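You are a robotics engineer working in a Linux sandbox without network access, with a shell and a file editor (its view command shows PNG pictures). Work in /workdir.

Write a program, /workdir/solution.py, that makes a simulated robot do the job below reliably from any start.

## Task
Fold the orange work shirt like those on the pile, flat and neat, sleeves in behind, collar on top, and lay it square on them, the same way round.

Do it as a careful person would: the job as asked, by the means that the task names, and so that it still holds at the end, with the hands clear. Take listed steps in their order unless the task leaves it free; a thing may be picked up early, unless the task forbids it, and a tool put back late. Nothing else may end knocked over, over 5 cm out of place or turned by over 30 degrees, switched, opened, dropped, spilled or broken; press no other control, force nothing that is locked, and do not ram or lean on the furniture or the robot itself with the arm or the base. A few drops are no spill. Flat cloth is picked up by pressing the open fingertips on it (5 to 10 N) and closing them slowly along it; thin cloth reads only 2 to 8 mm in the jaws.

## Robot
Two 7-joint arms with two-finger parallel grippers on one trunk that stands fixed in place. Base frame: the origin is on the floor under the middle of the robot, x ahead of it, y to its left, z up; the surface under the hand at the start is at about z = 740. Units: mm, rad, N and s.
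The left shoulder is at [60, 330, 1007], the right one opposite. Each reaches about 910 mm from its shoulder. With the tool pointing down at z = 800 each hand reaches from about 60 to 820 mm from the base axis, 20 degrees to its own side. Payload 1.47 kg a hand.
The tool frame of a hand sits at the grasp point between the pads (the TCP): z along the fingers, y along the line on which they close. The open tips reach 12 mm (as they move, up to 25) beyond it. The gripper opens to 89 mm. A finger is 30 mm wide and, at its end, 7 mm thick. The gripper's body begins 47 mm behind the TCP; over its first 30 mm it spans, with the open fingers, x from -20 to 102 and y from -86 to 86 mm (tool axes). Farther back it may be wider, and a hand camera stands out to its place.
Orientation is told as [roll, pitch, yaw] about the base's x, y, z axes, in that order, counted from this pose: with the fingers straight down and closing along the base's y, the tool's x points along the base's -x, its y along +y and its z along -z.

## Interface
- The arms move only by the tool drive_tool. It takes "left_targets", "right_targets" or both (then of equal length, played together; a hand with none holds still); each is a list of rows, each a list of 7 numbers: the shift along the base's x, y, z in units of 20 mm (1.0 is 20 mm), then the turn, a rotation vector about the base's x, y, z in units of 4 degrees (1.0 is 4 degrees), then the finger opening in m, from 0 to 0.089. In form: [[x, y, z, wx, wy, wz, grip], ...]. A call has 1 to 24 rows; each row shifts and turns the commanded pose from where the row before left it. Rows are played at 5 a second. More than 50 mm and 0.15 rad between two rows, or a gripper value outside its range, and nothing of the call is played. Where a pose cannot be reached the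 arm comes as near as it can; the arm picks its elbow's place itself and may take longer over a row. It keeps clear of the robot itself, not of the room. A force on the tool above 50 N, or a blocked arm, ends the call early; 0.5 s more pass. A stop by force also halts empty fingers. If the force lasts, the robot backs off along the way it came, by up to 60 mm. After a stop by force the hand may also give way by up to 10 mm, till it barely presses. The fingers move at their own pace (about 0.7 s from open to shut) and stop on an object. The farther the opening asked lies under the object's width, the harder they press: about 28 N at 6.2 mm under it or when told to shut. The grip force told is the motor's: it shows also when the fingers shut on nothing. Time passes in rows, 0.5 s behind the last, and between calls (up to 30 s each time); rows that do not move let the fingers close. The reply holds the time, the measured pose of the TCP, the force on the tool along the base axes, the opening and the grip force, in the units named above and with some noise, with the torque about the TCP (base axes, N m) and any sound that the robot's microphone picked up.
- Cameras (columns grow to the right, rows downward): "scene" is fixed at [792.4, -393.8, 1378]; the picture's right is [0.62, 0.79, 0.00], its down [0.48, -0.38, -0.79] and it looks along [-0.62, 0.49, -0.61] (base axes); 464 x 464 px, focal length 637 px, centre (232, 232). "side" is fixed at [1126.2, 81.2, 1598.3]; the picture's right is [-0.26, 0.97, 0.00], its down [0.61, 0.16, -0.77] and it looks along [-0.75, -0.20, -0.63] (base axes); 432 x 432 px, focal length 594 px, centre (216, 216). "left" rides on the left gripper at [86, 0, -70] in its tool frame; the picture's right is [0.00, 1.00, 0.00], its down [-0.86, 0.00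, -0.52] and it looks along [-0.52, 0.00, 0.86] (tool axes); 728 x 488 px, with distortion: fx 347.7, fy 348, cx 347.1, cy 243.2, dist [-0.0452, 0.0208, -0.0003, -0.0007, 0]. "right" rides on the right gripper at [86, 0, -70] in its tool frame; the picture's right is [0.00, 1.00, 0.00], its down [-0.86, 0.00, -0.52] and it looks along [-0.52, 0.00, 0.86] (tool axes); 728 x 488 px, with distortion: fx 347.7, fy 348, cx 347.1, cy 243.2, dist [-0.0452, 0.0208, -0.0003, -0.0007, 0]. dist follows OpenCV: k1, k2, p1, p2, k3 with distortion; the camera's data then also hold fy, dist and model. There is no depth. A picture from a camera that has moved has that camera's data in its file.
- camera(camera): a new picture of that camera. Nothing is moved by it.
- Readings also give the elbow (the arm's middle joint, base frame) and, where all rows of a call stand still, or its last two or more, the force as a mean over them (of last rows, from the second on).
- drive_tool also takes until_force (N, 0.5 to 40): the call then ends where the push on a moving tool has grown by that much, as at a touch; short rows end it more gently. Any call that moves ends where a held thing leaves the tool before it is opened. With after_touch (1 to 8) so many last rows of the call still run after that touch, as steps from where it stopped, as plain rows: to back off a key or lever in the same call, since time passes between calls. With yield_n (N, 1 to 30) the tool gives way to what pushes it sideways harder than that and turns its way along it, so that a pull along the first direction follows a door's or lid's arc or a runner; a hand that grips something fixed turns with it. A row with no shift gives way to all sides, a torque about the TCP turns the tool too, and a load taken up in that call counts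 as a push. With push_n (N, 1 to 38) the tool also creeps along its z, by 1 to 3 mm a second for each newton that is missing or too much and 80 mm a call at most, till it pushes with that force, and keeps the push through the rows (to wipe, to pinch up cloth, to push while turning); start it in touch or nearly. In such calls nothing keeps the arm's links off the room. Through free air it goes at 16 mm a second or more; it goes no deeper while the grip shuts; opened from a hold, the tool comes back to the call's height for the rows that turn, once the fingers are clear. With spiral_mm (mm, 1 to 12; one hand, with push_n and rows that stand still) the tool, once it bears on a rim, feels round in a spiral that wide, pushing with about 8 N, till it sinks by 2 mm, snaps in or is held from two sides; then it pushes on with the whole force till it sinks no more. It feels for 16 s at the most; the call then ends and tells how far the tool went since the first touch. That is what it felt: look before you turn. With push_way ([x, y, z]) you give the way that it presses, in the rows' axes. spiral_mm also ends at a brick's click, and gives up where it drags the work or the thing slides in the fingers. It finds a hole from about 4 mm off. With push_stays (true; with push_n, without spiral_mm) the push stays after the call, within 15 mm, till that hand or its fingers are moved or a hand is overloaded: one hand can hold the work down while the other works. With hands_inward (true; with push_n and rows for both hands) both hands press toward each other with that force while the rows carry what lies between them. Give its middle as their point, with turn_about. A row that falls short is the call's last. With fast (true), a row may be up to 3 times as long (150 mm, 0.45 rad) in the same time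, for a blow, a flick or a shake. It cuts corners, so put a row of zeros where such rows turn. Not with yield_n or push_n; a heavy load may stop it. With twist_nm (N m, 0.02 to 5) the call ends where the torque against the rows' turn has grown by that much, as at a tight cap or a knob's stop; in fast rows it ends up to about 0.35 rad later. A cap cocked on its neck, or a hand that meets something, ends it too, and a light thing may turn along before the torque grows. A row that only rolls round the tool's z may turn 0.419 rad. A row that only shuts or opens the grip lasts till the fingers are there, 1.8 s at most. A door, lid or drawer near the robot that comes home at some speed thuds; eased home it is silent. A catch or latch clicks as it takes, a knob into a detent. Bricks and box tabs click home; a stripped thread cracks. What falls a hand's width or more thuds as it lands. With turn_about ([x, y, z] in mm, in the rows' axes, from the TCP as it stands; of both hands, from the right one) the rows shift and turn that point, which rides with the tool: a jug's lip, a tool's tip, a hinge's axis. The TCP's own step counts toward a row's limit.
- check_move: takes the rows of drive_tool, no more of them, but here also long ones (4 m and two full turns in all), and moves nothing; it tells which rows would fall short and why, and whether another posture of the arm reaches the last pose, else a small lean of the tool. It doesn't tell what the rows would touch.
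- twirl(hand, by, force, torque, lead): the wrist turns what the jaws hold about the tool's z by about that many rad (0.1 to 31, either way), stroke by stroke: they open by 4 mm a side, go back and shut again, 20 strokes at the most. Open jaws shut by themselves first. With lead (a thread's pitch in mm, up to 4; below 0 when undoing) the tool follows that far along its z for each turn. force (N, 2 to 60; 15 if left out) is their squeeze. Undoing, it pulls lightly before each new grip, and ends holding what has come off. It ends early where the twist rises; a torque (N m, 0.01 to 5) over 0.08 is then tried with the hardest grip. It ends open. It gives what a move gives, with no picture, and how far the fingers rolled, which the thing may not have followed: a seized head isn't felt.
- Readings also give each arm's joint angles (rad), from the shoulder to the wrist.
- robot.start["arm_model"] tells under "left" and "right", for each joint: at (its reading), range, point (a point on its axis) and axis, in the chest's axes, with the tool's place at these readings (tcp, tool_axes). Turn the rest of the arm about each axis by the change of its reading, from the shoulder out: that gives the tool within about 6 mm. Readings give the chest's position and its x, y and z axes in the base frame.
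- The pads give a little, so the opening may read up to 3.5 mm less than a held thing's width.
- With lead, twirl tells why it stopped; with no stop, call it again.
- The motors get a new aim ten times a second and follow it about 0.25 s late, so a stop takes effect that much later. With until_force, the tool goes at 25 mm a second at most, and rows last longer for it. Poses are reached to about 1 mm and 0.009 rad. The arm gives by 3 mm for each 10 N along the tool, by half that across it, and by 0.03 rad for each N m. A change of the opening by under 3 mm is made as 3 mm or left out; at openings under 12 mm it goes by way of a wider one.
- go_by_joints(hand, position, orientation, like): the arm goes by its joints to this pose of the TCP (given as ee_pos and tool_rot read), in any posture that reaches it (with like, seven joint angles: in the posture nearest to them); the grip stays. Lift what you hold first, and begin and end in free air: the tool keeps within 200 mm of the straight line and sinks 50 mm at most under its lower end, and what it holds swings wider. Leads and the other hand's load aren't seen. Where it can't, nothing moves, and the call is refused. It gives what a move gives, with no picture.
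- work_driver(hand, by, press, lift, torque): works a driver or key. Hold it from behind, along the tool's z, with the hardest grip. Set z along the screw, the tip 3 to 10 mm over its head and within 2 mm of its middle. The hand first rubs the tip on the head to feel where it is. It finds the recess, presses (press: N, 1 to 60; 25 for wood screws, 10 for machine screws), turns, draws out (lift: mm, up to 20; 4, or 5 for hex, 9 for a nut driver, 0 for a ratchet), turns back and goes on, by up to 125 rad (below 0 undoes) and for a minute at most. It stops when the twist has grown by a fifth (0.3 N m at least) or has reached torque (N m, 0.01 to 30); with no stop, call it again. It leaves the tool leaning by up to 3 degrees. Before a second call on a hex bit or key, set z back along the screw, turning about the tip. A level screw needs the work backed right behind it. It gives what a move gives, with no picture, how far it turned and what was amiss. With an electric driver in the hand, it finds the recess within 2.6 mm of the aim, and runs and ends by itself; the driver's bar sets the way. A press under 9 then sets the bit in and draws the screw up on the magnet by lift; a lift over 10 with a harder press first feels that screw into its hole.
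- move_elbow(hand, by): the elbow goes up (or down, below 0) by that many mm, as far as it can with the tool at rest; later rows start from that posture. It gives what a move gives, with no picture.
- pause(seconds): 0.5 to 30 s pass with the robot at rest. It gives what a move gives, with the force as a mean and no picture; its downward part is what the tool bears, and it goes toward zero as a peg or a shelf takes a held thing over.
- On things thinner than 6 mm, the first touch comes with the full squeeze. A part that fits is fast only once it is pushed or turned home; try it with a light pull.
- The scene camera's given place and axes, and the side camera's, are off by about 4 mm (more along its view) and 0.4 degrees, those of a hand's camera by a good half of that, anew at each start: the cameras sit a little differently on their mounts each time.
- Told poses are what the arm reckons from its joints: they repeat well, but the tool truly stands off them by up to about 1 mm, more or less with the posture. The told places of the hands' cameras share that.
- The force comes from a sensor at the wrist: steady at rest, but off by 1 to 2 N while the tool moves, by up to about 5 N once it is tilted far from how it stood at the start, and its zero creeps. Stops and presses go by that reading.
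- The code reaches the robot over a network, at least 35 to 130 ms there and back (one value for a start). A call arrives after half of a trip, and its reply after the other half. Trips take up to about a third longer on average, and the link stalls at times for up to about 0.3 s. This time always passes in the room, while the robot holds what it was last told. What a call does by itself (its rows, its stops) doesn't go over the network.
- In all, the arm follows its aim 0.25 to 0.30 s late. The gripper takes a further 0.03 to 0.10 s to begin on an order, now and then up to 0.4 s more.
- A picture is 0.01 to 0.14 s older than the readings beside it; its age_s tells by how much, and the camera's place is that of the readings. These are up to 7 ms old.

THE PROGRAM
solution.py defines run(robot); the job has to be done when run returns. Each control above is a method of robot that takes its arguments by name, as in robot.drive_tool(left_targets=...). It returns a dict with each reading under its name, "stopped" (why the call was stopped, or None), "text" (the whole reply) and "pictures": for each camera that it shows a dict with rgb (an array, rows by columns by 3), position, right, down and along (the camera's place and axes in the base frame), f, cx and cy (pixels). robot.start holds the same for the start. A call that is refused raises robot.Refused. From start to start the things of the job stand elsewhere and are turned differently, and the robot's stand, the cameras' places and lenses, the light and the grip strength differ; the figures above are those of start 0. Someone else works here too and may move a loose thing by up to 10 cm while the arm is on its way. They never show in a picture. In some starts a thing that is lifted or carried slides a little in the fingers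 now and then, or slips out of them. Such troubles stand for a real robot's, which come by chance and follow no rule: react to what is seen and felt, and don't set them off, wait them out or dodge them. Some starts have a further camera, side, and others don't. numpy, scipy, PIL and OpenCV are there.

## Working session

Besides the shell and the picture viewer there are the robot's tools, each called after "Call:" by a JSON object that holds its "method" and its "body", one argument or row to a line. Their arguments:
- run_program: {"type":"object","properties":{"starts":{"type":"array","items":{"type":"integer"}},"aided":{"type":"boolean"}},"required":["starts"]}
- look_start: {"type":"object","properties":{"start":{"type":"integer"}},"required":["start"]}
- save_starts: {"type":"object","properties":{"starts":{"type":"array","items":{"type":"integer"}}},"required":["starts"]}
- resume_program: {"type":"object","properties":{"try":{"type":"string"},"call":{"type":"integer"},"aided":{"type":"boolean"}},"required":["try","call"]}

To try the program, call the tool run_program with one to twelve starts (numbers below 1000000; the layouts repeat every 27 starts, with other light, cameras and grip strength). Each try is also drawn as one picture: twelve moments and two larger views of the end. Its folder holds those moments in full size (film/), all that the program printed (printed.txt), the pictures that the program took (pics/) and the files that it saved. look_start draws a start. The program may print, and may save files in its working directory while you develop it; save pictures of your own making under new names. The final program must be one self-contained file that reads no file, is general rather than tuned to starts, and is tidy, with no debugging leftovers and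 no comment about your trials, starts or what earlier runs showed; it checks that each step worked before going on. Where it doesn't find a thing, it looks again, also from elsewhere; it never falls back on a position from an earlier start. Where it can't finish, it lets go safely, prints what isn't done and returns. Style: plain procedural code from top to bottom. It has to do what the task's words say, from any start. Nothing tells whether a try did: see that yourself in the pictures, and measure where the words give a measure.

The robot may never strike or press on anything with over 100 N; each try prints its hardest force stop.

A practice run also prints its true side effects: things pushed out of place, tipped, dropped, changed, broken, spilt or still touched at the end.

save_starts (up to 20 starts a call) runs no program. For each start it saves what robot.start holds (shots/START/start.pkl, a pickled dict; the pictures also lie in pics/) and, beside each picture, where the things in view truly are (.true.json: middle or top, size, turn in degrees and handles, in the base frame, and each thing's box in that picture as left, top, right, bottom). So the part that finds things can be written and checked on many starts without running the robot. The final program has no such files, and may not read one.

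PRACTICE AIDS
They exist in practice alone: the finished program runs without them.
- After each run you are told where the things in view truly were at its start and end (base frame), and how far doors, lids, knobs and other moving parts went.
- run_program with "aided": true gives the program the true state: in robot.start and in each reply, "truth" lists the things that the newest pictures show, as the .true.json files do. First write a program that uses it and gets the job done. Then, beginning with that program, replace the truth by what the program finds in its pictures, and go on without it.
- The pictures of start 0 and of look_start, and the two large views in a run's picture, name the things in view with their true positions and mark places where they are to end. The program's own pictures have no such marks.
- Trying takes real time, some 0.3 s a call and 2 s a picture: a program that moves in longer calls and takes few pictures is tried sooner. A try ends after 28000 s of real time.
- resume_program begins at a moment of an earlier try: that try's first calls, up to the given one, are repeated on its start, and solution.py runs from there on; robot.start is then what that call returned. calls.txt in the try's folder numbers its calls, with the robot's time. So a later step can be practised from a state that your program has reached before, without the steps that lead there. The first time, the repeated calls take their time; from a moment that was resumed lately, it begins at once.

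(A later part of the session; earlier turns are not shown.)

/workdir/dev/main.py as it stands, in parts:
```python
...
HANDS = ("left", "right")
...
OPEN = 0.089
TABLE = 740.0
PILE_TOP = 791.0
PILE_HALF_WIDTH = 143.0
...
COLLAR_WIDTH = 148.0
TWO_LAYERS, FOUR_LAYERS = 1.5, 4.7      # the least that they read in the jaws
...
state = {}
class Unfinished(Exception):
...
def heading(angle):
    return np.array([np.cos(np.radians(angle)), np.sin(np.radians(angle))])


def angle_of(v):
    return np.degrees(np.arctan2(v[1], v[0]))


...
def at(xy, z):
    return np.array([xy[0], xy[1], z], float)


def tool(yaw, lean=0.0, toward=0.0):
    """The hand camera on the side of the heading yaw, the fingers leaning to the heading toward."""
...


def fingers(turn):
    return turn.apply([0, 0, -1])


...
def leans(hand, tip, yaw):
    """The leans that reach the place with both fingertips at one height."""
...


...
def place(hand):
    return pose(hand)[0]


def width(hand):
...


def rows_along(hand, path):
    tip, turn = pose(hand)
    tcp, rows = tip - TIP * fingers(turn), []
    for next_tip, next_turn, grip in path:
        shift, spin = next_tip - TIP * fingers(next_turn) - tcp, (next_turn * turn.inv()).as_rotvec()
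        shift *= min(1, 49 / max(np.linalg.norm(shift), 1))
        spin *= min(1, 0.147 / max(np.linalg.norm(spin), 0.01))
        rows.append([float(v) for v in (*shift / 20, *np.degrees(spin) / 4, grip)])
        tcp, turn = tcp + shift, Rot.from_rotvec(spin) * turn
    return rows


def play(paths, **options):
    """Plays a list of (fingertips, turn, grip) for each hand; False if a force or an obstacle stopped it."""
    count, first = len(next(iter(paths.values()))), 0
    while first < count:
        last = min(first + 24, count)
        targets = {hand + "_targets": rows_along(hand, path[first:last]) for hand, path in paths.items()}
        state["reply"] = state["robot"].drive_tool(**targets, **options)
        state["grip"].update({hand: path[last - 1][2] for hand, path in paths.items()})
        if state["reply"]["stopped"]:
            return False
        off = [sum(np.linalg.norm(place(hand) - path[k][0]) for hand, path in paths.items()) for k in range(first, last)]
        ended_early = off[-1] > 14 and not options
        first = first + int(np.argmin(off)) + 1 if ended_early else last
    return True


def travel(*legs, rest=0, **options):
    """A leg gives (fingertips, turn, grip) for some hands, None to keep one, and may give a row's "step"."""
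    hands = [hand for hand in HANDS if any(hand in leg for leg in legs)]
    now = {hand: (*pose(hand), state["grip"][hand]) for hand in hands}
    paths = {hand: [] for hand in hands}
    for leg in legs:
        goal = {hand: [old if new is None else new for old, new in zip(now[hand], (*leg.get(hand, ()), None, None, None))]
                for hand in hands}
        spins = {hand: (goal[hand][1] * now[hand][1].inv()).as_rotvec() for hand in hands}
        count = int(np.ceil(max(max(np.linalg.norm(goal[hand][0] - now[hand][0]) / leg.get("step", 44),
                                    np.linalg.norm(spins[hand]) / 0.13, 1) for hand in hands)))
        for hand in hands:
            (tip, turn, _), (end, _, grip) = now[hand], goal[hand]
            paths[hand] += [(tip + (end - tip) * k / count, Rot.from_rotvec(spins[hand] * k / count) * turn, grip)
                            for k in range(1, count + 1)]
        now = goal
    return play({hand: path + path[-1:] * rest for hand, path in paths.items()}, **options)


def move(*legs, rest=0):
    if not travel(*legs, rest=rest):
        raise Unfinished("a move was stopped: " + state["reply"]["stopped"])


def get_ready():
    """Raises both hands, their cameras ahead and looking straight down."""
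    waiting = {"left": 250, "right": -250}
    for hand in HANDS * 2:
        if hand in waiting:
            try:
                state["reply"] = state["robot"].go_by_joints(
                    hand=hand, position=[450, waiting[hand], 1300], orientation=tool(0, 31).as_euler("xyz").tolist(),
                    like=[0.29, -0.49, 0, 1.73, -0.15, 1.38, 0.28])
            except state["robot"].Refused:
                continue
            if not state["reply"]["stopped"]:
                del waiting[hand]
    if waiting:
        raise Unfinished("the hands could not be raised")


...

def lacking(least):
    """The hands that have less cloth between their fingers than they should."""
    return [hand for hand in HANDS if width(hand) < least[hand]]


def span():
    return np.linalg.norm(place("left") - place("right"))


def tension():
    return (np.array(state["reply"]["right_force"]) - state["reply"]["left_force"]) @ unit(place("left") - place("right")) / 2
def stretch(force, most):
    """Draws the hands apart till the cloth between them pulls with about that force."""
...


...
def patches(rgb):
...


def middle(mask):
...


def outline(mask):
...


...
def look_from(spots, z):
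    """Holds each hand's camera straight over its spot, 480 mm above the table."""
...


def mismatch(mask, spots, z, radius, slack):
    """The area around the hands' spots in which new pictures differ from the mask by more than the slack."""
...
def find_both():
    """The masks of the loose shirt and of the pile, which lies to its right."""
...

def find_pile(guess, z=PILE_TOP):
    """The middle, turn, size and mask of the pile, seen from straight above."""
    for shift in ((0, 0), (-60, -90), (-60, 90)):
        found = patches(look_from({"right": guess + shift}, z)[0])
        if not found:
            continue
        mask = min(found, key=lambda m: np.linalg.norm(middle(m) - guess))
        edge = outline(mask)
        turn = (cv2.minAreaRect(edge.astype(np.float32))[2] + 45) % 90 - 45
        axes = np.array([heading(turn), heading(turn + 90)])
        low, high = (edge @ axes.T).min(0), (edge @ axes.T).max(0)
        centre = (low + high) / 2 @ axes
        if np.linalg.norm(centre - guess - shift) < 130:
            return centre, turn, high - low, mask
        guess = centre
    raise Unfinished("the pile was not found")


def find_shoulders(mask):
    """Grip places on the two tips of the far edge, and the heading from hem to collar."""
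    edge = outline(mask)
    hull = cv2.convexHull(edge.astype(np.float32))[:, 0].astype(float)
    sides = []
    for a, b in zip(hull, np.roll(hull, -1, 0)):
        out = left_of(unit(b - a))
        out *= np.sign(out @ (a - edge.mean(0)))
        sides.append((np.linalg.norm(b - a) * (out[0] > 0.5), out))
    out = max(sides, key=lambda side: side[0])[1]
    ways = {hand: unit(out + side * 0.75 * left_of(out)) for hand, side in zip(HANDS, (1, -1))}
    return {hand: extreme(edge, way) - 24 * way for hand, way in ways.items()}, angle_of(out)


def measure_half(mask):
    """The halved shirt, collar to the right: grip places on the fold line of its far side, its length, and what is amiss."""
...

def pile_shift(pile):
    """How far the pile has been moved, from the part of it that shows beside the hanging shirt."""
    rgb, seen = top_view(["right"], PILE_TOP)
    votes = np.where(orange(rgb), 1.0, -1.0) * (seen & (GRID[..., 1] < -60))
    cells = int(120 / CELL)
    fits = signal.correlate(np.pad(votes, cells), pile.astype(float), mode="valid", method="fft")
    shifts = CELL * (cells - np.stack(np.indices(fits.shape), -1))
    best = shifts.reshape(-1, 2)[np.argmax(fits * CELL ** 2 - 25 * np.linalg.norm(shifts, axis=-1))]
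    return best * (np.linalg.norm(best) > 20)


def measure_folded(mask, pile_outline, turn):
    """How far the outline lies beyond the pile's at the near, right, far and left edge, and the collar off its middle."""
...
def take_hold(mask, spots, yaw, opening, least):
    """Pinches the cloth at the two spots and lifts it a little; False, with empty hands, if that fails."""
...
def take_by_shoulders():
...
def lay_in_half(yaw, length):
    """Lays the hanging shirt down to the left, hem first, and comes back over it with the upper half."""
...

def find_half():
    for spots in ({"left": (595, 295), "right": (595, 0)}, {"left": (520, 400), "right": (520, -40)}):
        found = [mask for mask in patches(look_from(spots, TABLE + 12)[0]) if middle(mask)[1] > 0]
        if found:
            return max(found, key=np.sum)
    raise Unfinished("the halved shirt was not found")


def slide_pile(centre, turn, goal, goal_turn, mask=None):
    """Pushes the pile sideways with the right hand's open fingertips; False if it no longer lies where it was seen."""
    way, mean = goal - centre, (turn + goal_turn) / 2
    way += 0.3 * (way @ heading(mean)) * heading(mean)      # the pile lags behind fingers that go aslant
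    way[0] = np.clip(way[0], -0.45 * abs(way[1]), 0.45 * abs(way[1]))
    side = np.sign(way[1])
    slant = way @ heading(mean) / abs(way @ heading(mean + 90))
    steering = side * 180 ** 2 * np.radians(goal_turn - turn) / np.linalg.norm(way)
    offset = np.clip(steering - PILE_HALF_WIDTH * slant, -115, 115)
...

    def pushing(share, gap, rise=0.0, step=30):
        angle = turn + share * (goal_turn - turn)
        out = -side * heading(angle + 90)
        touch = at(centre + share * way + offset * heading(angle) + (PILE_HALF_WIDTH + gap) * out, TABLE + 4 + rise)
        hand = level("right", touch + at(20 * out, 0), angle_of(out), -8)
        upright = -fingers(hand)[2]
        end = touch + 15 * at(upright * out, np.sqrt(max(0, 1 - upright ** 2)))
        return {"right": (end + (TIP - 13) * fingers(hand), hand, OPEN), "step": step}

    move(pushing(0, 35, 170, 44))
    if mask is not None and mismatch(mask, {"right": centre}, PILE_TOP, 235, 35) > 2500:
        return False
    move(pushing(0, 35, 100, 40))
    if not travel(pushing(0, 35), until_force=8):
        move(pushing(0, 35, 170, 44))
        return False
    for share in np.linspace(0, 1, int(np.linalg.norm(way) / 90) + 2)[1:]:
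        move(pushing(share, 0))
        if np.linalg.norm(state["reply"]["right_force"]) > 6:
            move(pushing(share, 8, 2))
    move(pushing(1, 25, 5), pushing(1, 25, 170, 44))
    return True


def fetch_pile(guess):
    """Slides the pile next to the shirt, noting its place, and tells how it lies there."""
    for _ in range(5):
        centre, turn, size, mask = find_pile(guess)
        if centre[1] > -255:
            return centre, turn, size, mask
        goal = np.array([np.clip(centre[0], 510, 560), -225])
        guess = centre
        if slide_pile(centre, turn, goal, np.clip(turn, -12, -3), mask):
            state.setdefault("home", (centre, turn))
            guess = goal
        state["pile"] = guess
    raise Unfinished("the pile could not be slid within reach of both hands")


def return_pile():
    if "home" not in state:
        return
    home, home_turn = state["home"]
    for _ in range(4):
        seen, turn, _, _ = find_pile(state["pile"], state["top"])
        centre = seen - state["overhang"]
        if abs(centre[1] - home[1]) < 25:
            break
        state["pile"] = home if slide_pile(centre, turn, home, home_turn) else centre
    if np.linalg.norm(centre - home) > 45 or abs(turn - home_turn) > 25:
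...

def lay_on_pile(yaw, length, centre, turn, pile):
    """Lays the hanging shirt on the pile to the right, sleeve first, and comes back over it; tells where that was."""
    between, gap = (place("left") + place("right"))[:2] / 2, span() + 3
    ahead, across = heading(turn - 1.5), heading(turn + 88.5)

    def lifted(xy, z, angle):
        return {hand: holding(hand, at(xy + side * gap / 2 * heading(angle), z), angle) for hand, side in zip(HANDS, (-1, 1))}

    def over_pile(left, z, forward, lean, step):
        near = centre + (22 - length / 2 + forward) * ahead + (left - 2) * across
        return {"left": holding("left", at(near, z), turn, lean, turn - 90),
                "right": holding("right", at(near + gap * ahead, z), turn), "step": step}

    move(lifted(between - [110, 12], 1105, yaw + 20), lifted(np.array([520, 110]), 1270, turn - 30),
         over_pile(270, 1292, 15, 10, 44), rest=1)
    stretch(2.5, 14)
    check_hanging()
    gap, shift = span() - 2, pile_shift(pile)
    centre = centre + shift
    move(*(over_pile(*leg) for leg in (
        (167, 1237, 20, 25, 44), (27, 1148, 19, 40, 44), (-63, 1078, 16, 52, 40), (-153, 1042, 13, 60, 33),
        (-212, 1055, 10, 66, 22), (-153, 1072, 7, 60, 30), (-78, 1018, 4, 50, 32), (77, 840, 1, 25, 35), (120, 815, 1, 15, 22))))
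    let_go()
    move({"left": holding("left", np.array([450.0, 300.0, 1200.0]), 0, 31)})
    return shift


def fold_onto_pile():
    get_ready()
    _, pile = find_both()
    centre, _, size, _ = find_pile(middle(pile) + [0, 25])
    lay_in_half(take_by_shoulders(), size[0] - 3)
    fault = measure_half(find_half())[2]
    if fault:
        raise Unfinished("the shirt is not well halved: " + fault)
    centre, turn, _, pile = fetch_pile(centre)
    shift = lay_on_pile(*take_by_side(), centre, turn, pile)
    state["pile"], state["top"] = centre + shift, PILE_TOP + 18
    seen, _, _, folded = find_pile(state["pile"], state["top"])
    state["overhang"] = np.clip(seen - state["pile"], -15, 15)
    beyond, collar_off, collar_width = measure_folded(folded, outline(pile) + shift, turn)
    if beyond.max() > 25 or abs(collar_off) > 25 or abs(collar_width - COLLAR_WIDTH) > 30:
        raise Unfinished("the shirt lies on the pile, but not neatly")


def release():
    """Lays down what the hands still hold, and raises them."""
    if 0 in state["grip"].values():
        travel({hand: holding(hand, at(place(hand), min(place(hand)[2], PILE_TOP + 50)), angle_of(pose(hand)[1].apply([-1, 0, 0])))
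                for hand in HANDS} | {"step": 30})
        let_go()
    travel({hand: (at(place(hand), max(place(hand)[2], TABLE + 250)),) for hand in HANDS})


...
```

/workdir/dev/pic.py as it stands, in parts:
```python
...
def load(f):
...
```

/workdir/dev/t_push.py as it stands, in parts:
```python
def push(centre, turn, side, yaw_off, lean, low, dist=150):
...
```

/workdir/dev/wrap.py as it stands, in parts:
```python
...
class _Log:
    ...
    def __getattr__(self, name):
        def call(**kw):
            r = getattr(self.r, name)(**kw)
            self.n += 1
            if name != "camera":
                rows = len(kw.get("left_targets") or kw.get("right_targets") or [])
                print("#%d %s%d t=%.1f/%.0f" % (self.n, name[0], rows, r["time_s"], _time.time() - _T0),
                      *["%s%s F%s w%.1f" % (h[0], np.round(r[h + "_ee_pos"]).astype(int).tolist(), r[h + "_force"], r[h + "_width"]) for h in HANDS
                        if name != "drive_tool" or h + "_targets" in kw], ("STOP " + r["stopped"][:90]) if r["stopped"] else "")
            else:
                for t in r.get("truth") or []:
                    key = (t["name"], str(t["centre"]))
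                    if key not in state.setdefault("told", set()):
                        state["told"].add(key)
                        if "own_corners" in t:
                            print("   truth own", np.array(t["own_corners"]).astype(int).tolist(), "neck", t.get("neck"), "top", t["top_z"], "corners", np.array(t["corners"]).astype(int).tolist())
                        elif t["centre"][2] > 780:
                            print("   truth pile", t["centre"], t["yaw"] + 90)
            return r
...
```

View /tmp/s.png

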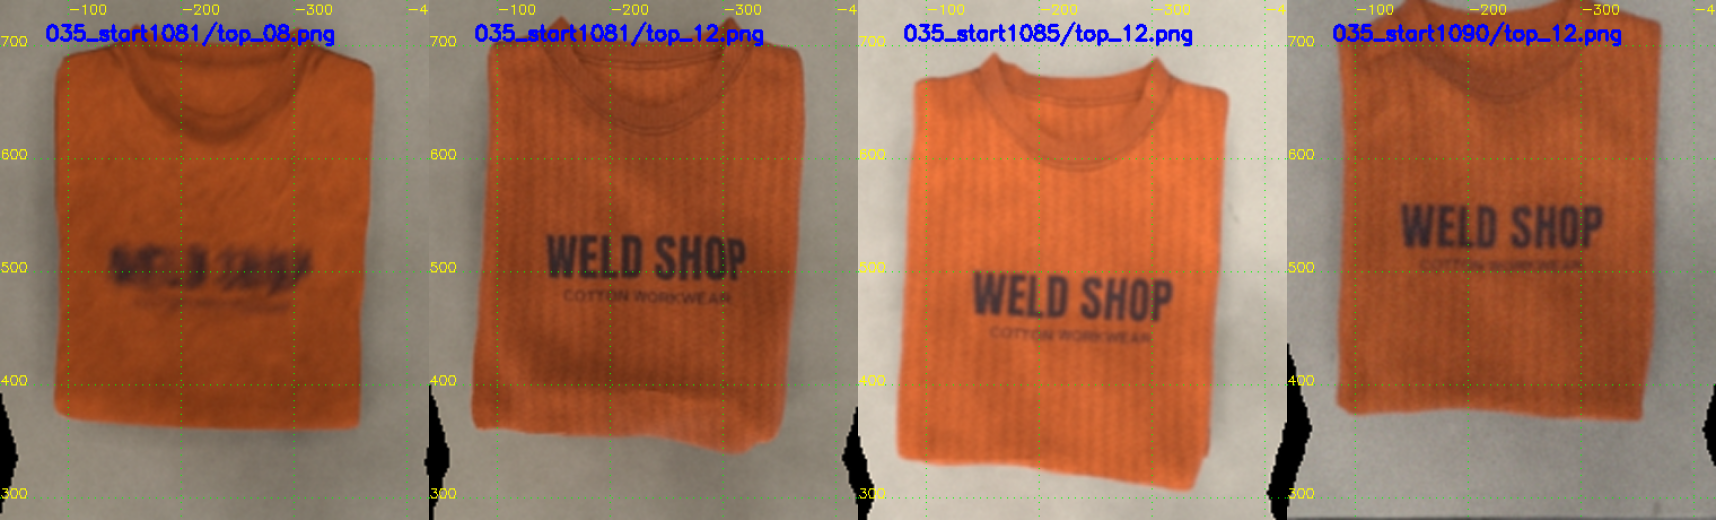

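View /workdir/runs/035_start1081/film.png

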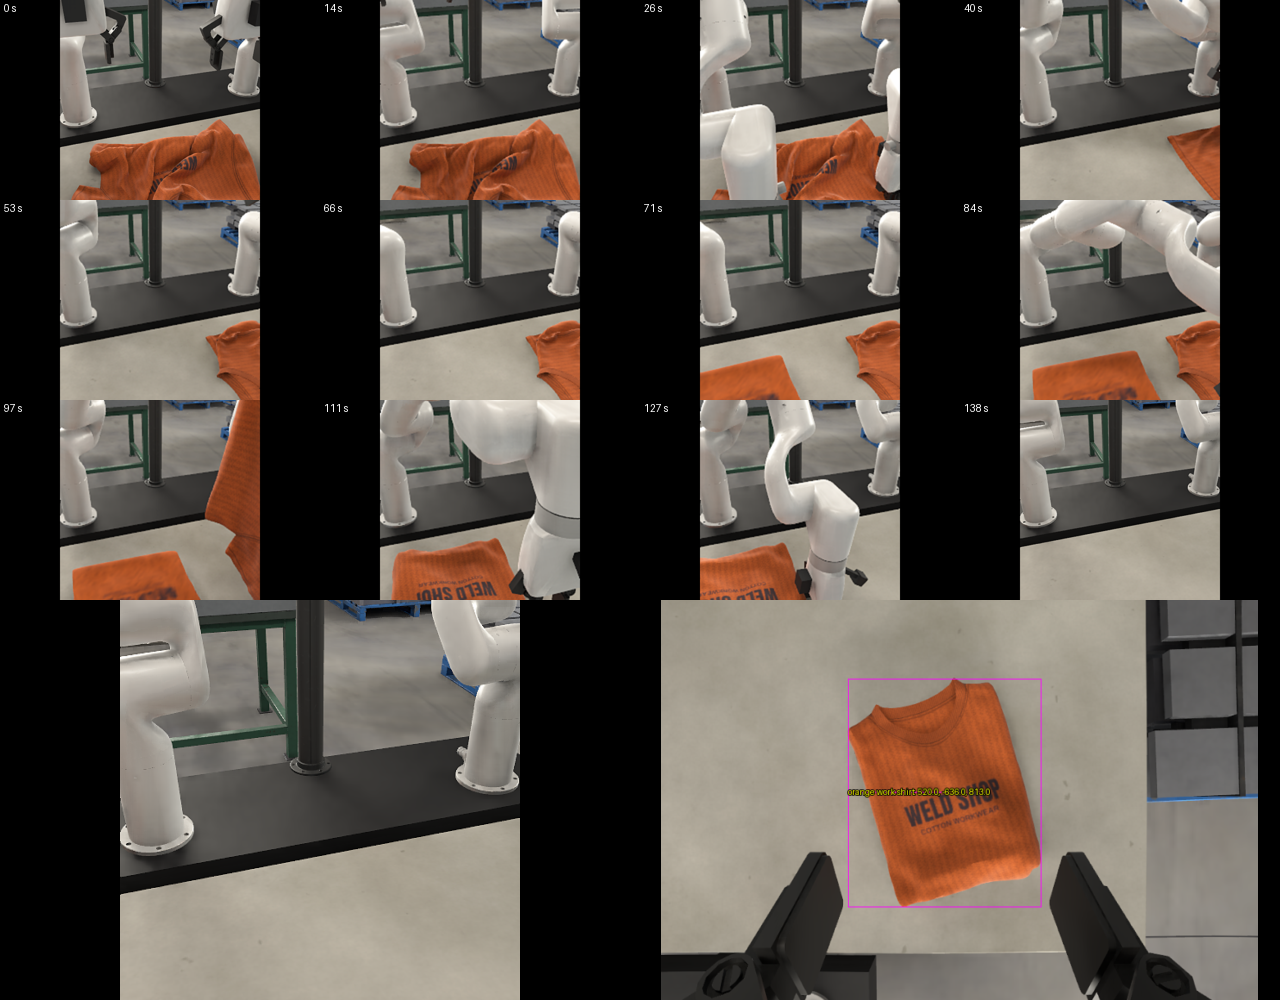

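```bash
cd /workdir && cp dev/main.py dev/main_035.py && python3 - <<'E'
s=open('dev/main.py').read()
def sub(a,b):
    global s
    assert s.count(a)==1,(s.count(a),a)
    s=s.replace(a,b)
def between(a,b,new):
    global s
    i,j=s.index(a),s.index(b) if b else len(s)
    s=s[:i]+new+s[j:]
between('def rows_along(','def rows_along(','''def lacking(least):
    """The hands that have less cloth between their fingers than they should."""
    return [hand for hand in HANDS if width(hand) < least[hand]]


def carrying():
    return all(state["grip"][hand] == 0 and width(hand) > TWO_LAYERS and place(hand)[2] > PILE_TOP + 100 for hand in HANDS)


''')
i=s.rindex('def lacking(least):'); s=s[:i]+s[s.index('def span():'):]
between('def play(','def travel(','''def play(paths, **options):
    """Plays a list of (fingertips, turn, grip) for each hand, and tells whether the hands got through it.

    Where an arm falls behind, or carried cloth tugs, the rest is played in short pieces.
    """
    count, first, setbacks = len(next(iter(paths.values()))), 0, 0
    while first < count and setbacks < 4:
        last = min(first + (4 if setbacks else 24), count)
        targets = {hand + "_targets": rows_along(hand, path[first:last]) for hand, path in paths.items()}
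        state["reply"] = state["robot"].drive_tool(**targets, **options)
        state["grip"].update({hand: path[last - 1][2] for hand, path in paths.items()})
        if state["reply"]["stopped"] and not carrying():
            return False
        off = [max(np.linalg.norm(place(hand) - path[k][0]) for hand, path in paths.items()) for k in range(first, last)]
        if off[-1] > 12 and not options:
            setbacks, last = setbacks + 1, first + int(np.argmin(off)) + 1
        first = last
    return first == count and off[-1] < 40


''')
sub('''raise Unfinished("a move was stopped: " + state["reply"]["stopped"])''','''raise Unfinished("a move failed: " + (state["reply"]["stopped"] or "an arm fell short"))''')
between('def find_pile(','def find_shoulders(','''def find_pile():
    """The middle, turn, length and mask of the pile, seen from straight above."""
    for shift in ((0, 0), (-60, -90), (-60, 90)):
        spot = state["pile"] + shift
        found = patches(look_from({"right": spot}, state["top"])[0])
        if not found:
            continue
        mask = min(found, key=lambda other: np.linalg.norm(middle(other) - state["pile"]))
        edge = outline(mask)
        turn = (cv2.minAreaRect(edge.astype(np.float32))[2] + 45) % 90 - 45
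        axes = np.array([heading(turn), heading(turn + 90)])
        low, high = (edge @ axes.T).min(0), (edge @ axes.T).max(0)
        state["pile"] = (low + high) / 2 @ axes
        if np.linalg.norm(state["pile"] - spot) < 130:
            return state["pile"] - state["overhang"], turn, (high - low)[0], mask
    raise Unfinished("the pile was not found")


''')
between('def find_half():','def slide_pile(','')
between('def pile_shift(','def pile_shift(','''def find_half():
    """The halved shirt's mask, the grip places on it and its length."""
    fault = "it was not found"
    for spots in ({"left": (595, 295), "right": (595, 0)}, {"left": (520, 400), "right": (520, -40)}):
        found = [mask for mask in patches(look_from(spots, TABLE + 12)[0]) if middle(mask)[1] > 0]
        if found:
            mask = max(found, key=np.sum)
            grips, length, fault = measure_half(mask)
            if not fault:
                return mask, grips, length
    raise Unfinished("the shirt is not well halved: " + fault)


''')
between('def slide_pile(','    def pushing(','''def plan_push(centre, turn, goal, goal_turn):
    """The pile's way, its turn at the end, and how far ahead of the middle of its side the fingers push."""
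    way, mean = goal - centre, (turn + goal_turn) / 2
    way += 0.3 * (way @ heading(mean)) * heading(mean)      # the pile lags behind fingers that go aslant
    way[0] = np.clip(way[0], -0.45 * abs(way[1]), 0.45 * abs(way[1]))
    side = np.sign(way[1])
    slant = way @ heading(mean) / abs(way @ heading(mean + 90))
    steering = side * 180 ** 2 * np.radians(goal_turn - turn) / np.linalg.norm(way)
    wanted = np.clip(steering - PILE_HALF_WIDTH * slant, -115, 115)
    outside = centre - side * (PILE_HALF_WIDTH + 60) * heading(turn + 90)
    for offset in np.arange(wanted, -120, -5):
        if min(leans("right", at(outside + offset * heading(turn), TABLE), turn - side * 90), default=90) <= 15:
            # From a place other than the wanted one the pile is only pushed a little, straight towards the robot's middle.
            return (way, goal_turn, offset) if wanted - offset < 20 else (side * 110 * heading(turn + 90), turn, min(offset, 0))
    raise Unfinished("the pile's side is out of reach")


def slide_pile(centre, turn, goal, goal_turn, mask=None):
    """Pushes the pile sideways with the right hand's open fingertips, unless it no longer lies where it was seen."""
    way, goal_turn, offset = plan_push(centre, turn, goal, goal_turn)
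    side = np.sign(way[1])

''')
between('    move(pushing(0, 35, 170, 44))\n    if mask','def lay_on_pile(','''    move(pushing(0, 35, 170, 44))
    if mask is not None and mismatch(mask, {"right": centre}, PILE_TOP, 235, 35) > 2500:
        return
    move(pushing(0, 35, 100, 40))
    if not travel(pushing(0, 35), until_force=8):
        move(pushing(0, 35, 170, 44))
        return
    state.setdefault("home", (centre, turn))
    for share in np.linspace(0, 1, int(np.linalg.norm(way) / 90) + 2)[1:]:
        move(pushing(share, 0))
        state["pile"] = centre + share * way
        if np.linalg.norm(state["reply"]["right_force"]) > 6:
            move(pushing(share, 8, 2))
    move(pushing(1, 25, 5), pushing(1, 25, 170, 44))


def fetch_pile():
    """Slides the pile next to the shirt, and tells how it lies there."""
    for _ in range(6):
        centre, turn, _, mask = find_pile()
        if centre[1] > -255:
            return centre, turn, mask
        slide_pile(centre, turn, np.array([np.clip(centre[0], 510, 560), -225]), np.clip(turn, -12, -3), mask)
    raise Unfinished("the pile could not be slid within reach of both hands")


def return_pile():
    if "home" not in state:
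        return
    home, home_turn = state["home"]
    for _ in range(5):
        centre, turn, _, _ = find_pile()
        if abs(centre[1] - home[1]) < 25:
            break
        slide_pile(centre, turn, home, home_turn)
    if np.linalg.norm(centre - home) > 45 or abs(turn - home_turn) > 25:
        raise Unfinished("the pile is not back in its place")


def take_by_side():
    for _ in range(3):
        half, spots, length = find_half()
        yaw = angle_of(spots["right"] - spots["left"])
        if take_hold(half, spots, yaw, 0.06, {"left": TWO_LAYERS, "right": FOUR_LAYERS}):
            return yaw, length
    raise Unfinished("the halved shirt could not be taken by its side")


''')
sub('''    stretch(2.5, 14)
''','''    # With its elbow over the shoulder the left arm would have to swing round quickly on the way.
    state["reply"] = state["robot"].move_elbow(hand="left", by=-40)
    stretch(2.5, 14)
''')
sub('(22 - length / 2 + forward)','(25 - length / 2 + forward)')
between('def fold_onto_pile():','def release():','''def fold_onto_pile():
    state["pile"] = middle(find_both()[1]) + [0, 25]
    length = find_pile()[2]
    lay_in_half(take_by_shoulders(), length)
    find_half()
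    centre, turn, pile = fetch_pile()
    shift = lay_on_pile(*take_by_side(), centre, turn, pile)
    state["pile"], state["top"] = centre + shift, PILE_TOP + 18
    seen, _, _, folded = find_pile()
    state["overhang"] = np.clip(seen - centre - shift, -15, 15)
    beyond, collar_off, collar_width = measure_folded(folded, outline(pile) + shift, turn)
    if beyond.max() > 25 or abs(collar_off) > 25 or abs(collar_width - COLLAR_WIDTH) > 30:
        raise Unfinished("the shirt lies on the pile, but not neatly")


''')
sub('''        try:
            step()''','''        try:
            get_ready()
            step()''')
open('dev/main.py','w').write(s)
E
cat > /tmp/t6.py <<'E'
import sys,numpy as np,json,glob,os
sys.path.insert(0,'/workdir/dev')
import main as m
P={}
for f in glob.glob('shots/*/pics/*.true.json'):
    s=int(f.split('/')[1])
    for t in json.load(open(f))['things']:
        if 'own_corners' not in t and t['centre'][2]>780: P[s%27]=(np.array(t['centre'][:2]),t['yaw']+90)
L=[]
def mv(*legs,**k):
    for leg in legs:
        tip,turn,_=leg['right']; f=m.fingers(turn)
        if tip[2]<760: L.append(round(np.degrees(np.arccos(-f[2]))))
    return True
m.move=mv; m.travel=mv; m.state['reply']={'right_force':[0,0,0]}
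for k,(c,t) in sorted(P.items()):
    home=(c,t); out='L%d %s %d:'%(k,c,t)
    while c[1]<-255:
        g,gt=np.array([np.clip(c[0],510,560),-225]),np.clip(t,-12,-3)
        w,t2,off=m.plan_push(c,t,g,gt); L.clear(); m.slide_pile(c,t,g,gt)
        out+=' way %s off %d lean %s;'%(w.round(),off,L[:3]); c,t=(g,gt) if w[1]>150 else (c+w,t2)
    w,t2,off=m.plan_push(c,t,*home); L.clear(); m.slide_pile(c,t,*home)
    print(out,'back %s off %d lean %s'%(w.round(),off,max(L)))
E
python3 /tmp/t6.py
```

```text
L0 [ 506. -603.] 6: way [  8. 378.] off -20 lean [8, 8, 8]; back [  -8. -378.] off -6 lean 8
L1 [ 546. -624.] 15: way [ 12. 400.] off -44 lean [1, 8, 8]; back [ -12. -400.] off -5 lean 8
L2 [ 469. -537.] -3: way [ 48. 312.] off -14 lean [8, 8, 8]; back [ -48. -312.] off 14 lean 8
L3 [ 519. -437.] 12: way [  5. 212.] off -54 lean [8, 8, 8]; back [  -5. -212.] off -25 lean 8
L4 [ 439. -601.] 5: way [ 94. 376.] off -50 lean [8, 8, 8]; back [ -94. -376.] off 26 lean 8
L5 [ 504. -442.] 18: way [ 16. 218.] off -83 lean [8, 8, 8]; back [ -16. -218.] off -24 lean 8
L6 [ 496. -504.] 12: way [ 25. 280.] off -54 lean [8, 8, 8]; back [ -25. -280.] off -6 lean 8
L7 [ 459. -523.] -4: way [ 60. 297.] off -18 lean [8, 8, 8]; back [ -60. -297.] off 18 lean 8
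L8 [ 570. -438.] -11: way [-25. 216.] off 45 lean [8, 8, 8]; back [  25. -216.] off -45 lean 8
L9 [ 510. -597.] -4: way [ -8. 373.] off 12 lean [8, 8, 8]; back [   8. -373.] off -12 lean 8
L10 [ 604. -431.] 0: way [-59. 206.] off 36 lean [8, 8, 8]; back [  59. -206.] off -52 lean 8
L11 [ 510. -561.] 16: way [ 11. 337.] off -53 lean [8, 8, 8]; back [ -11. -337.] off -10 lean 8
L12 [ 601. -459.] 1: way [-55. 234.] off 26 lean [8, 8, 8]; back [  55. -234.] off -45 lean 8
L13 [ 559. -437.] 15: way [  7. 213.] off -67 lean [8, 8, 8]; back [  -7. -213.] off -28 lean 8
L14 [ 454. -578.] -9: way [ 56. 353.] off 0 lean [8, 8, 8]; back [ -56. -353.] off 0 lean 8
L15 [ 494. -476.] 4: way [ 21. 251.] off -29 lean [8, 8, 8]; back [ -21. -251.] off -2 lean 8
L16 [ 484. -460.] -4: way [ 29. 235.] off -7 lean [8, 8, 8]; back [ -29. -235.] off 7 lean 8
L17 [ 473. -483.] 15: way [ 56. 260.] off -85 lean [8, 8, 8]; back [ -56. -260.] off 8 lean 8
L18 [ 536. -432.] -13: way [-13. 210.] off 43 lean [8, 8, 8]; back [  13. -210.] off -38 lean 8
L19 [ 530. -524.] -9: way [-14. 301.] off 29 lean [8, 8, 8]; back [  14. -301.] off -29 lean 8
L20 [ 567. -546.] -13: way [-29. 326.] off 47 lean [8, 8, 8]; back [  29. -326.] off -43 lean 8
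L21 [ 537. -502.] -6: way [ -9. 278.] off 19 lean [8, 8, 8]; back [   9. -278.] off -19 lean 8
L22 [ 546. -483.] -15: way [-18. 262.] off 51 lean [8, 8, 8]; back [  18. -262.] off -38 lean 8
L23 [ 650. -602.] -7: way [ 13. 109.] off 0 lean [13, 6, 8]; way [ 13. 109.] off 0 lean [8, 8, 8]; way [-74. 164.] off 76 lean [13, 8, 8]; back [ 130. -382.] off -69 lean 8
L24 [ 534. -613.] 17: way [ 14. 390.] off -51 lean [4, 8, 8]; back [ -14. -390.] off -6 lean 8
L25 [ 429. -570.] -4: way [ 98. 344.] off -30 lean [8, 8, 8]; back [ -98. -344.] off 30 lean 8
L26 [ 600. -432.] 14: way [-46. 206.] off -27 lean [8, 8, 8]; back [  46. -206.] off -63 lean 8
```

```bash
cd /workdir && python3 - <<'E'
s=open('dev/main.py').read()
def between(a,b,new):
    global s
    i,j=s.index(a),s.index(b) if b else len(s)
    s=s[:i]+new+s[j:]
between('def plan_push(','    def pushing(','''def plan_push(centre, turn, goal, goal_turn):
    """The way of the fingers, and how far ahead of the middle of the pile's side they push."""
    way, mean = goal - centre, (turn + goal_turn) / 2
    way += 0.3 * (way @ heading(mean)) * heading(mean)      # the pile lags behind fingers that go aslant
    way[0] = np.clip(way[0], -0.45 * abs(way[1]), 0.45 * abs(way[1]))
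    side = np.sign(way[1])
    slant = way @ heading(mean) / abs(way @ heading(mean + 90))
    steering = side * 180 ** 2 * np.radians(goal_turn - turn) / np.linalg.norm(way)
    outside = centre - side * (PILE_HALF_WIDTH + 60) * heading(turn + 90)
    for offset in np.arange(np.clip(steering - PILE_HALF_WIDTH * slant, -115, 115), -120, -5):
        if min(leans("right", at(outside + offset * heading(turn), TABLE), turn - side * 90), default=90) <= 15:
            return way, offset
    raise Unfinished("the pile's side is out of reach")


def slide_pile(centre, turn, goal, goal_turn, mask=None):
    """Pushes the pile sideways with the right hand's open fingertips, unless it no longer lies where it was seen."""
    way, offset = plan_push(centre, turn, goal, goal_turn)
    side = np.sign(way[1])

''')
open('dev/main.py','w').write(s)
w=open('dev/wrap.py').read()
w=w.replace('''"%s%s F%s w%.1f" % (h[0], np.round(r[h + "_ee_pos"]).astype(int).tolist(), r[h + "_force"], r[h + "_width"])''',
 '''"%s%s F%s w%.1f J%s" % (h[0], np.round(r[h + "_ee_pos"]).astype(int).tolist(), r[h + "_force"], r[h + "_width"], ",".join("%.1f" % j for j in r[h + "_joint angles"]))''')
open('dev/wrap.py','w').write(w)
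open('dev/t_side.py','w').write('''

_measure_folded = measure_folded


def measure_folded(mask, pile_outline, turn):
    out = _measure_folded(mask, pile_outline, turn)
    c = pile_outline.mean(0)
    try:
        move({"left": (at(c + [0, 330], 1000), tool(-90, 50, -90), OPEN)}, {"left": (at(c + [0, 290], 800), tool(-90, 80, -90), OPEN)})
        cv2.imwrite("low.png", state["robot"].camera(camera="left")["pictures"]["left"]["rgb"][..., ::-1])
        move({"left": (at(c + [0, 450], 1100), tool(-45, 30, -45), OPEN)})
    except Unfinished as e:
        print("side view", e)
    return out
''')
E
sed -i 's/w,t2,off=m.plan_push/w,off=m.plan_push/; s/c,t=(g,gt) if w\[1\]>150 else (c+w,t2)/c,t=g,gt/' /tmp/t6.py; python3 /tmp/t6.py | grep -E "L(1|23|24) "; cat dev/main.py dev/wrap.py dev/t_side.py > solution.py; python3 -m pyflakes dev/main.py 2>&1 | head
```

```text
L1 [ 546. -624.] 15: way [ 12. 400.] off -44 lean [1, 8, 8]; back [ -12. -400.] off -5 lean 8
L23 [ 650. -602.] -7: way [-130.  382.] off 0 lean [13, 8, 8]; back [ 130. -382.] off -69 lean 8
L24 [ 534. -613.] 17: way [ 14. 390.] off -51 lean [4, 8, 8]; back [ -14. -390.] off -6 lean 8
python3.13: No module named pyflakes
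```

Call:
{"method": "run_program", "body": {
  "starts": [1103,1086,1081,1085,23,6,20,12],
  "aided": true
}}

```text
start 1103: the program ran to its end; ended at 153 s after 77 calls; force stops 0; side effects: none; picture: runs/040_start1103/film.png
truly, at the start (base frame, mm): orange work shirt middle [508.0, -93.0, 759.0], its own corners (two of the hem, then the upper outer ends) [[370.0, 116.0, 742.0], [483.0, -316.0, 745.0], [639.0, -243.0, 741.0], [475.0, 105.0, 741.0]], the middle of its top edge [617.0, -85.0, 742.0], 37% lying open; folded orange work shirt middle [650.0, -602.0, 789.0], turned -97.0 degrees; folded orange work shirt middle [662.0, -604.0, 769.0], turned -96.0 degrees; folded orange work shirt middle [655.0, -609.0, 749.0], turned -99.0 degrees
truly, at the end (base frame, mm): orange work shirt middle [606.0, -605.0, 810.0], its own corners (two of the hem, then the upper outer ends) [[752.0, -577.0, 800.0], [711.0, -628.0, 804.0], [688.0, -543.0, 800.0], [656.0, -661.0, 808.0]], the middle of its top edge [795.0, -620.0, 800.0], 29% lying open; folded orange work shirt middle [633.0, -606.0, 789.0], turned -96.0 degrees
   measure_half -> [{'left': [679, 331], 'right': [669, 84]}, 362.2, None]
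   measure_half -> [{'left': [677, 331], 'right': [670, 84]}, 362.2, None]
   pile_shift -> [0, 0]
   measure_folded -> [[22, 0, 7, 8], 1.5, 147.5]

start 1086: the program ran to its end; ended at 156 s after 76 calls; force stops 0; side effects: none; picture: runs/040_start1086/film.png
truly, at the start (base frame, mm): orange work shirt middle [421.0, 74.0, 759.0], its own corners (two of the hem, then the upper outer ends) [[362.0, 317.0, 742.0], [322.0, -128.0, 745.0], [494.0, -111.0, 741.0], [457.0, 271.0, 741.0]], the middle of its top edge [526.0, 44.0, 742.0], 37% lying open
truly, at the end (base frame, mm): orange work shirt middle [479.0, -514.0, 813.0], its own corners (two of the hem, then the upper outer ends) [[600.0, -475.0, 800.0], [562.0, -503.0, 804.0], [536.0, -428.0, 803.0], [491.0, -453.0, 821.0]], the middle of its top edge [670.0, -476.0, 800.0], 29% lying open; folded orange work shirt middle [497.0, -507.0, 789.0], turned -77.0 degrees
   measure_half -> [{'left': [692, 327], 'right': [673, 72]}, 354.9, None]
   measure_half -> [{'left': [693, 327], 'right': [673, 73]}, 355.2, None]
   pile_shift -> [0, 0]
   measure_folded -> [[14, 6, 14, 1], -8.0, 147.1]

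start 1081: the program ran to its end; ended at 156 s after 79 calls; force stops 0; side effects: none; picture: runs/040_start1081/film.png
truly, at the start (base frame, mm): orange work shirt middle [405.0, -105.0, 759.0], its own corners (two of the hem, then the upper outer ends) [[355.0, 140.0, 742.0], [298.0, -304.0, 745.0], [470.0, -293.0, 741.0], [448.0, 90.0, 741.0]], the middle of its top edge [509.0, -139.0, 742.0], 37% lying open
truly, at the end (base frame, mm): orange work shirt middle [540.0, -624.0, 809.0], its own corners (two of the hem, then the upper outer ends) [[657.0, -559.0, 800.0], [696.0, -626.0, 800.0], [586.0, -541.0, 800.0], [591.0, -662.0, 808.0]], the middle of its top edge [714.0, -572.0, 800.0], 29% lying open; folded orange work shirt middle [549.0, -623.0, 789.0], turned -75.0 degrees
   measure_half -> [{'left': [679, 323], 'right': [668, 65]}, 350.9, None]
   measure_half -> [{'left': [679, 323], 'right': [668, 65]}, 350.8, None]
   pile_shift -> [0, 0]
   measure_folded -> [[0, 1, 14, 2], 2.2, 146.9]

start 1085: the program ran to its end; ended at 152 s after 76 calls; force stops 0; side effects: none; picture: runs/040_start1085/film.png
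truly, at the start (base frame, mm): orange work shirt middle [461.0, 65.0, 759.0], its own corners (two of the hem, then the upper outer ends) [[477.0, 315.0, 742.0], [307.0, -99.0, 745.0], [476.0, -133.0, 741.0], [554.0, 243.0, 741.0]], the middle of its top edge [553.0, 6.0, 742.0], 37% lying open
truly, at the end (base frame, mm): orange work shirt middle [499.0, -437.0, 809.0], its own corners (two of the hem, then the upper outer ends) [[619.0, -346.0, 800.0], [631.0, -415.0, 800.0], [541.0, -347.0, 800.0], [561.0, -464.0, 809.0]], the middle of its top edge [670.0, -371.0, 800.0], 29% lying open; folded orange work shirt middle [514.0, -436.0, 789.0], turned -69.0 degrees
   measure_half -> [{'left': [682, 327], 'right': [673, 72]}, 353.6, None]
   measure_half -> [{'left': [683, 327], 'right': [673, 72]}, 353.4, None]
   pile_shift -> [0, 0]
   measure_folded -> [[5, -3, 12, 6], -2.0, 149.0]

start 23: the program ran to its end; ended at 166 s after 80 calls; force stops 0; side effects: none; picture: runs/040_start23/film.png
truly, at the start (base frame, mm): orange work shirt middle [508.0, -93.0, 759.0], its own corners (two of the hem, then the upper outer ends) [[370.0, 116.0, 742.0], [483.0, -316.0, 745.0], [639.0, -243.0, 741.0], [475.0, 105.0, 741.0]], the middle of its top edge [617.0, -85.0, 742.0], 37% lying open; folded orange work shirt middle [650.0, -602.0, 789.0], turned -97.0 degrees
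truly, at the end (base frame, mm): orange work shirt middle [626.0, -605.0, 811.0], its own corners (two of the hem, then the upper outer ends) [[768.0, -590.0, 800.0], [761.0, -646.0, 800.0], [696.0, -539.0, 800.0], [677.0, -636.0, 809.0]], the middle of its top edge [804.0, -634.0, 800.0], 28% lying open; folded orange work shirt middle [638.0, -609.0, 789.0], turned -97.0 degrees
   measure_half -> [{'left': [683, 329], 'right': [672, 75]}, 354.9, None]
   measure_half -> [{'left': [683, 329], 'right': [671, 76]}, 355.2, None]
   pile_shift -> [0, 0]
   measure_folded -> [[2, -1, 11, 7], -8.4, 144.2]

start 6: the program ran to its end; ended at 164 s after 78 calls; force stops 0; side effects: none; picture: runs/040_start6/film.png
truly, at the start (base frame, mm): orange work shirt middle [421.0, 74.0, 759.0], its own corners (two of the hem, then the upper outer ends) [[362.0, 317.0, 742.0], [322.0, -128.0, 745.0], [494.0, -111.0, 741.0], [457.0, 271.0, 741.0]], the middle of its top edge [526.0, 44.0, 742.0], 37% lying open
truly, at the end (base frame, mm): orange work shirt middle [496.0, -513.0, 811.0], its own corners (two of the hem, then the upper outer ends) [[611.0, -445.0, 807.0], [626.0, -529.0, 804.0], [550.0, -436.0, 800.0], [544.0, -545.0, 812.0]], the middle of its top edge [673.0, -466.0, 800.0], 28% lying open; folded orange work shirt middle [504.0, -507.0, 789.0], turned -77.0 degrees
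   measure_half -> [{'left': [681, 328], 'right': [664, 82]}, 362.8, None]
   measure_half -> [{'left': [679, 328], 'right': [664, 82]}, 362.9, None]
   pile_shift -> [0, 0]
   measure_folded -> [[2, 4, 14, -2], 4.6, 144.9]
#64 d18 t=132.6/1223 l[499, 84, 812] F[-2.2, -4.4, -0.6] w88.8 J-1.3,1.9,1.2,2.2,-0.8,0.6,-1.4 STOP stopped in row 18 (left hand): the arm was blocked (forearm on something outside); the com
side view a move failed: stopped in row 18 (left hand): the arm was blocked (forearm on something outside); the commanded pose is now the measured one

start 20: the program ran to its end; ended at 159 s after 76 calls; force stops 0; side effects: none; picture: runs/040_start20/film.png
truly, at the start (base frame, mm): orange work shirt middle [458.0, -15.0, 759.0], its own corners (two of the hem, then the upper outer ends) [[403.0, 229.0, 742.0], [357.0, -216.0, 745.0], [528.0, -201.0, 741.0], [497.0, 181.0, 741.0]], the middle of its top edge [563.0, -47.0, 742.0], 37% lying open
truly, at the end (base frame, mm): orange work shirt middle [546.0, -545.0, 810.0], its own corners (two of the hem, then the upper outer ends) [[692.0, -544.0, 800.0], [663.0, -591.0, 801.0], [621.0, -489.0, 800.0], [586.0, -596.0, 809.0]], the middle of its top edge [724.0, -582.0, 800.0], 28% lying open; folded orange work shirt middle [565.0, -548.0, 789.0], turned -102.0 degrees
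   measure_half -> [{'left': [687, 321], 'right': [673, 67]}, 354.9, None]
   measure_half -> [{'left': [684, 321], 'right': [673, 65]}, 353.2, None]
   pile_shift -> [0, 0]
   measure_folded -> [[13, 1, 5, 2], -2.2, 147.5]

start 12: the program ran to its end; ended at 152 s after 77 calls; force stops 0; side effects: none; picture: runs/040_start12/film.png
truly, at the start (base frame, mm): orange work shirt middle [579.0, 85.0, 759.0], its own corners (two of the hem, then the upper outer ends) [[560.0, 335.0, 742.0], [448.0, -98.0, 745.0], [620.0, -110.0, 741.0], [646.0, 274.0, 741.0]], the middle of its top edge [677.0, 38.0, 742.0], 37% lying open; folded orange work shirt middle [601.0, -459.0, 789.0], turned -89.0 degrees
truly, at the end (base frame, mm): orange work shirt middle [570.0, -462.0, 812.0], its own corners (two of the hem, then the upper outer ends) [[748.0, -373.0, 800.0], [655.0, -434.0, 802.0], [622.0, -384.0, 800.0], [644.0, -487.0, 816.0]], the middle of its top edge [750.0, -473.0, 800.0], 27% lying open; folded orange work shirt middle [605.0, -462.0, 789.0], turned -91.0 degrees
   measure_half -> [{'left': [663, 312], 'right': [673, 50]}, 346.7, None]
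   measure_half -> [{'left': [662, 312], 'right': [673, 48]}, 346.8, None]
   pile_shift -> [0, 0]
   measure_folded -> [[36, 0, -6, -6], -0.3, 136.0]
Not done: the shirt lies on the pile, but not neatly
```

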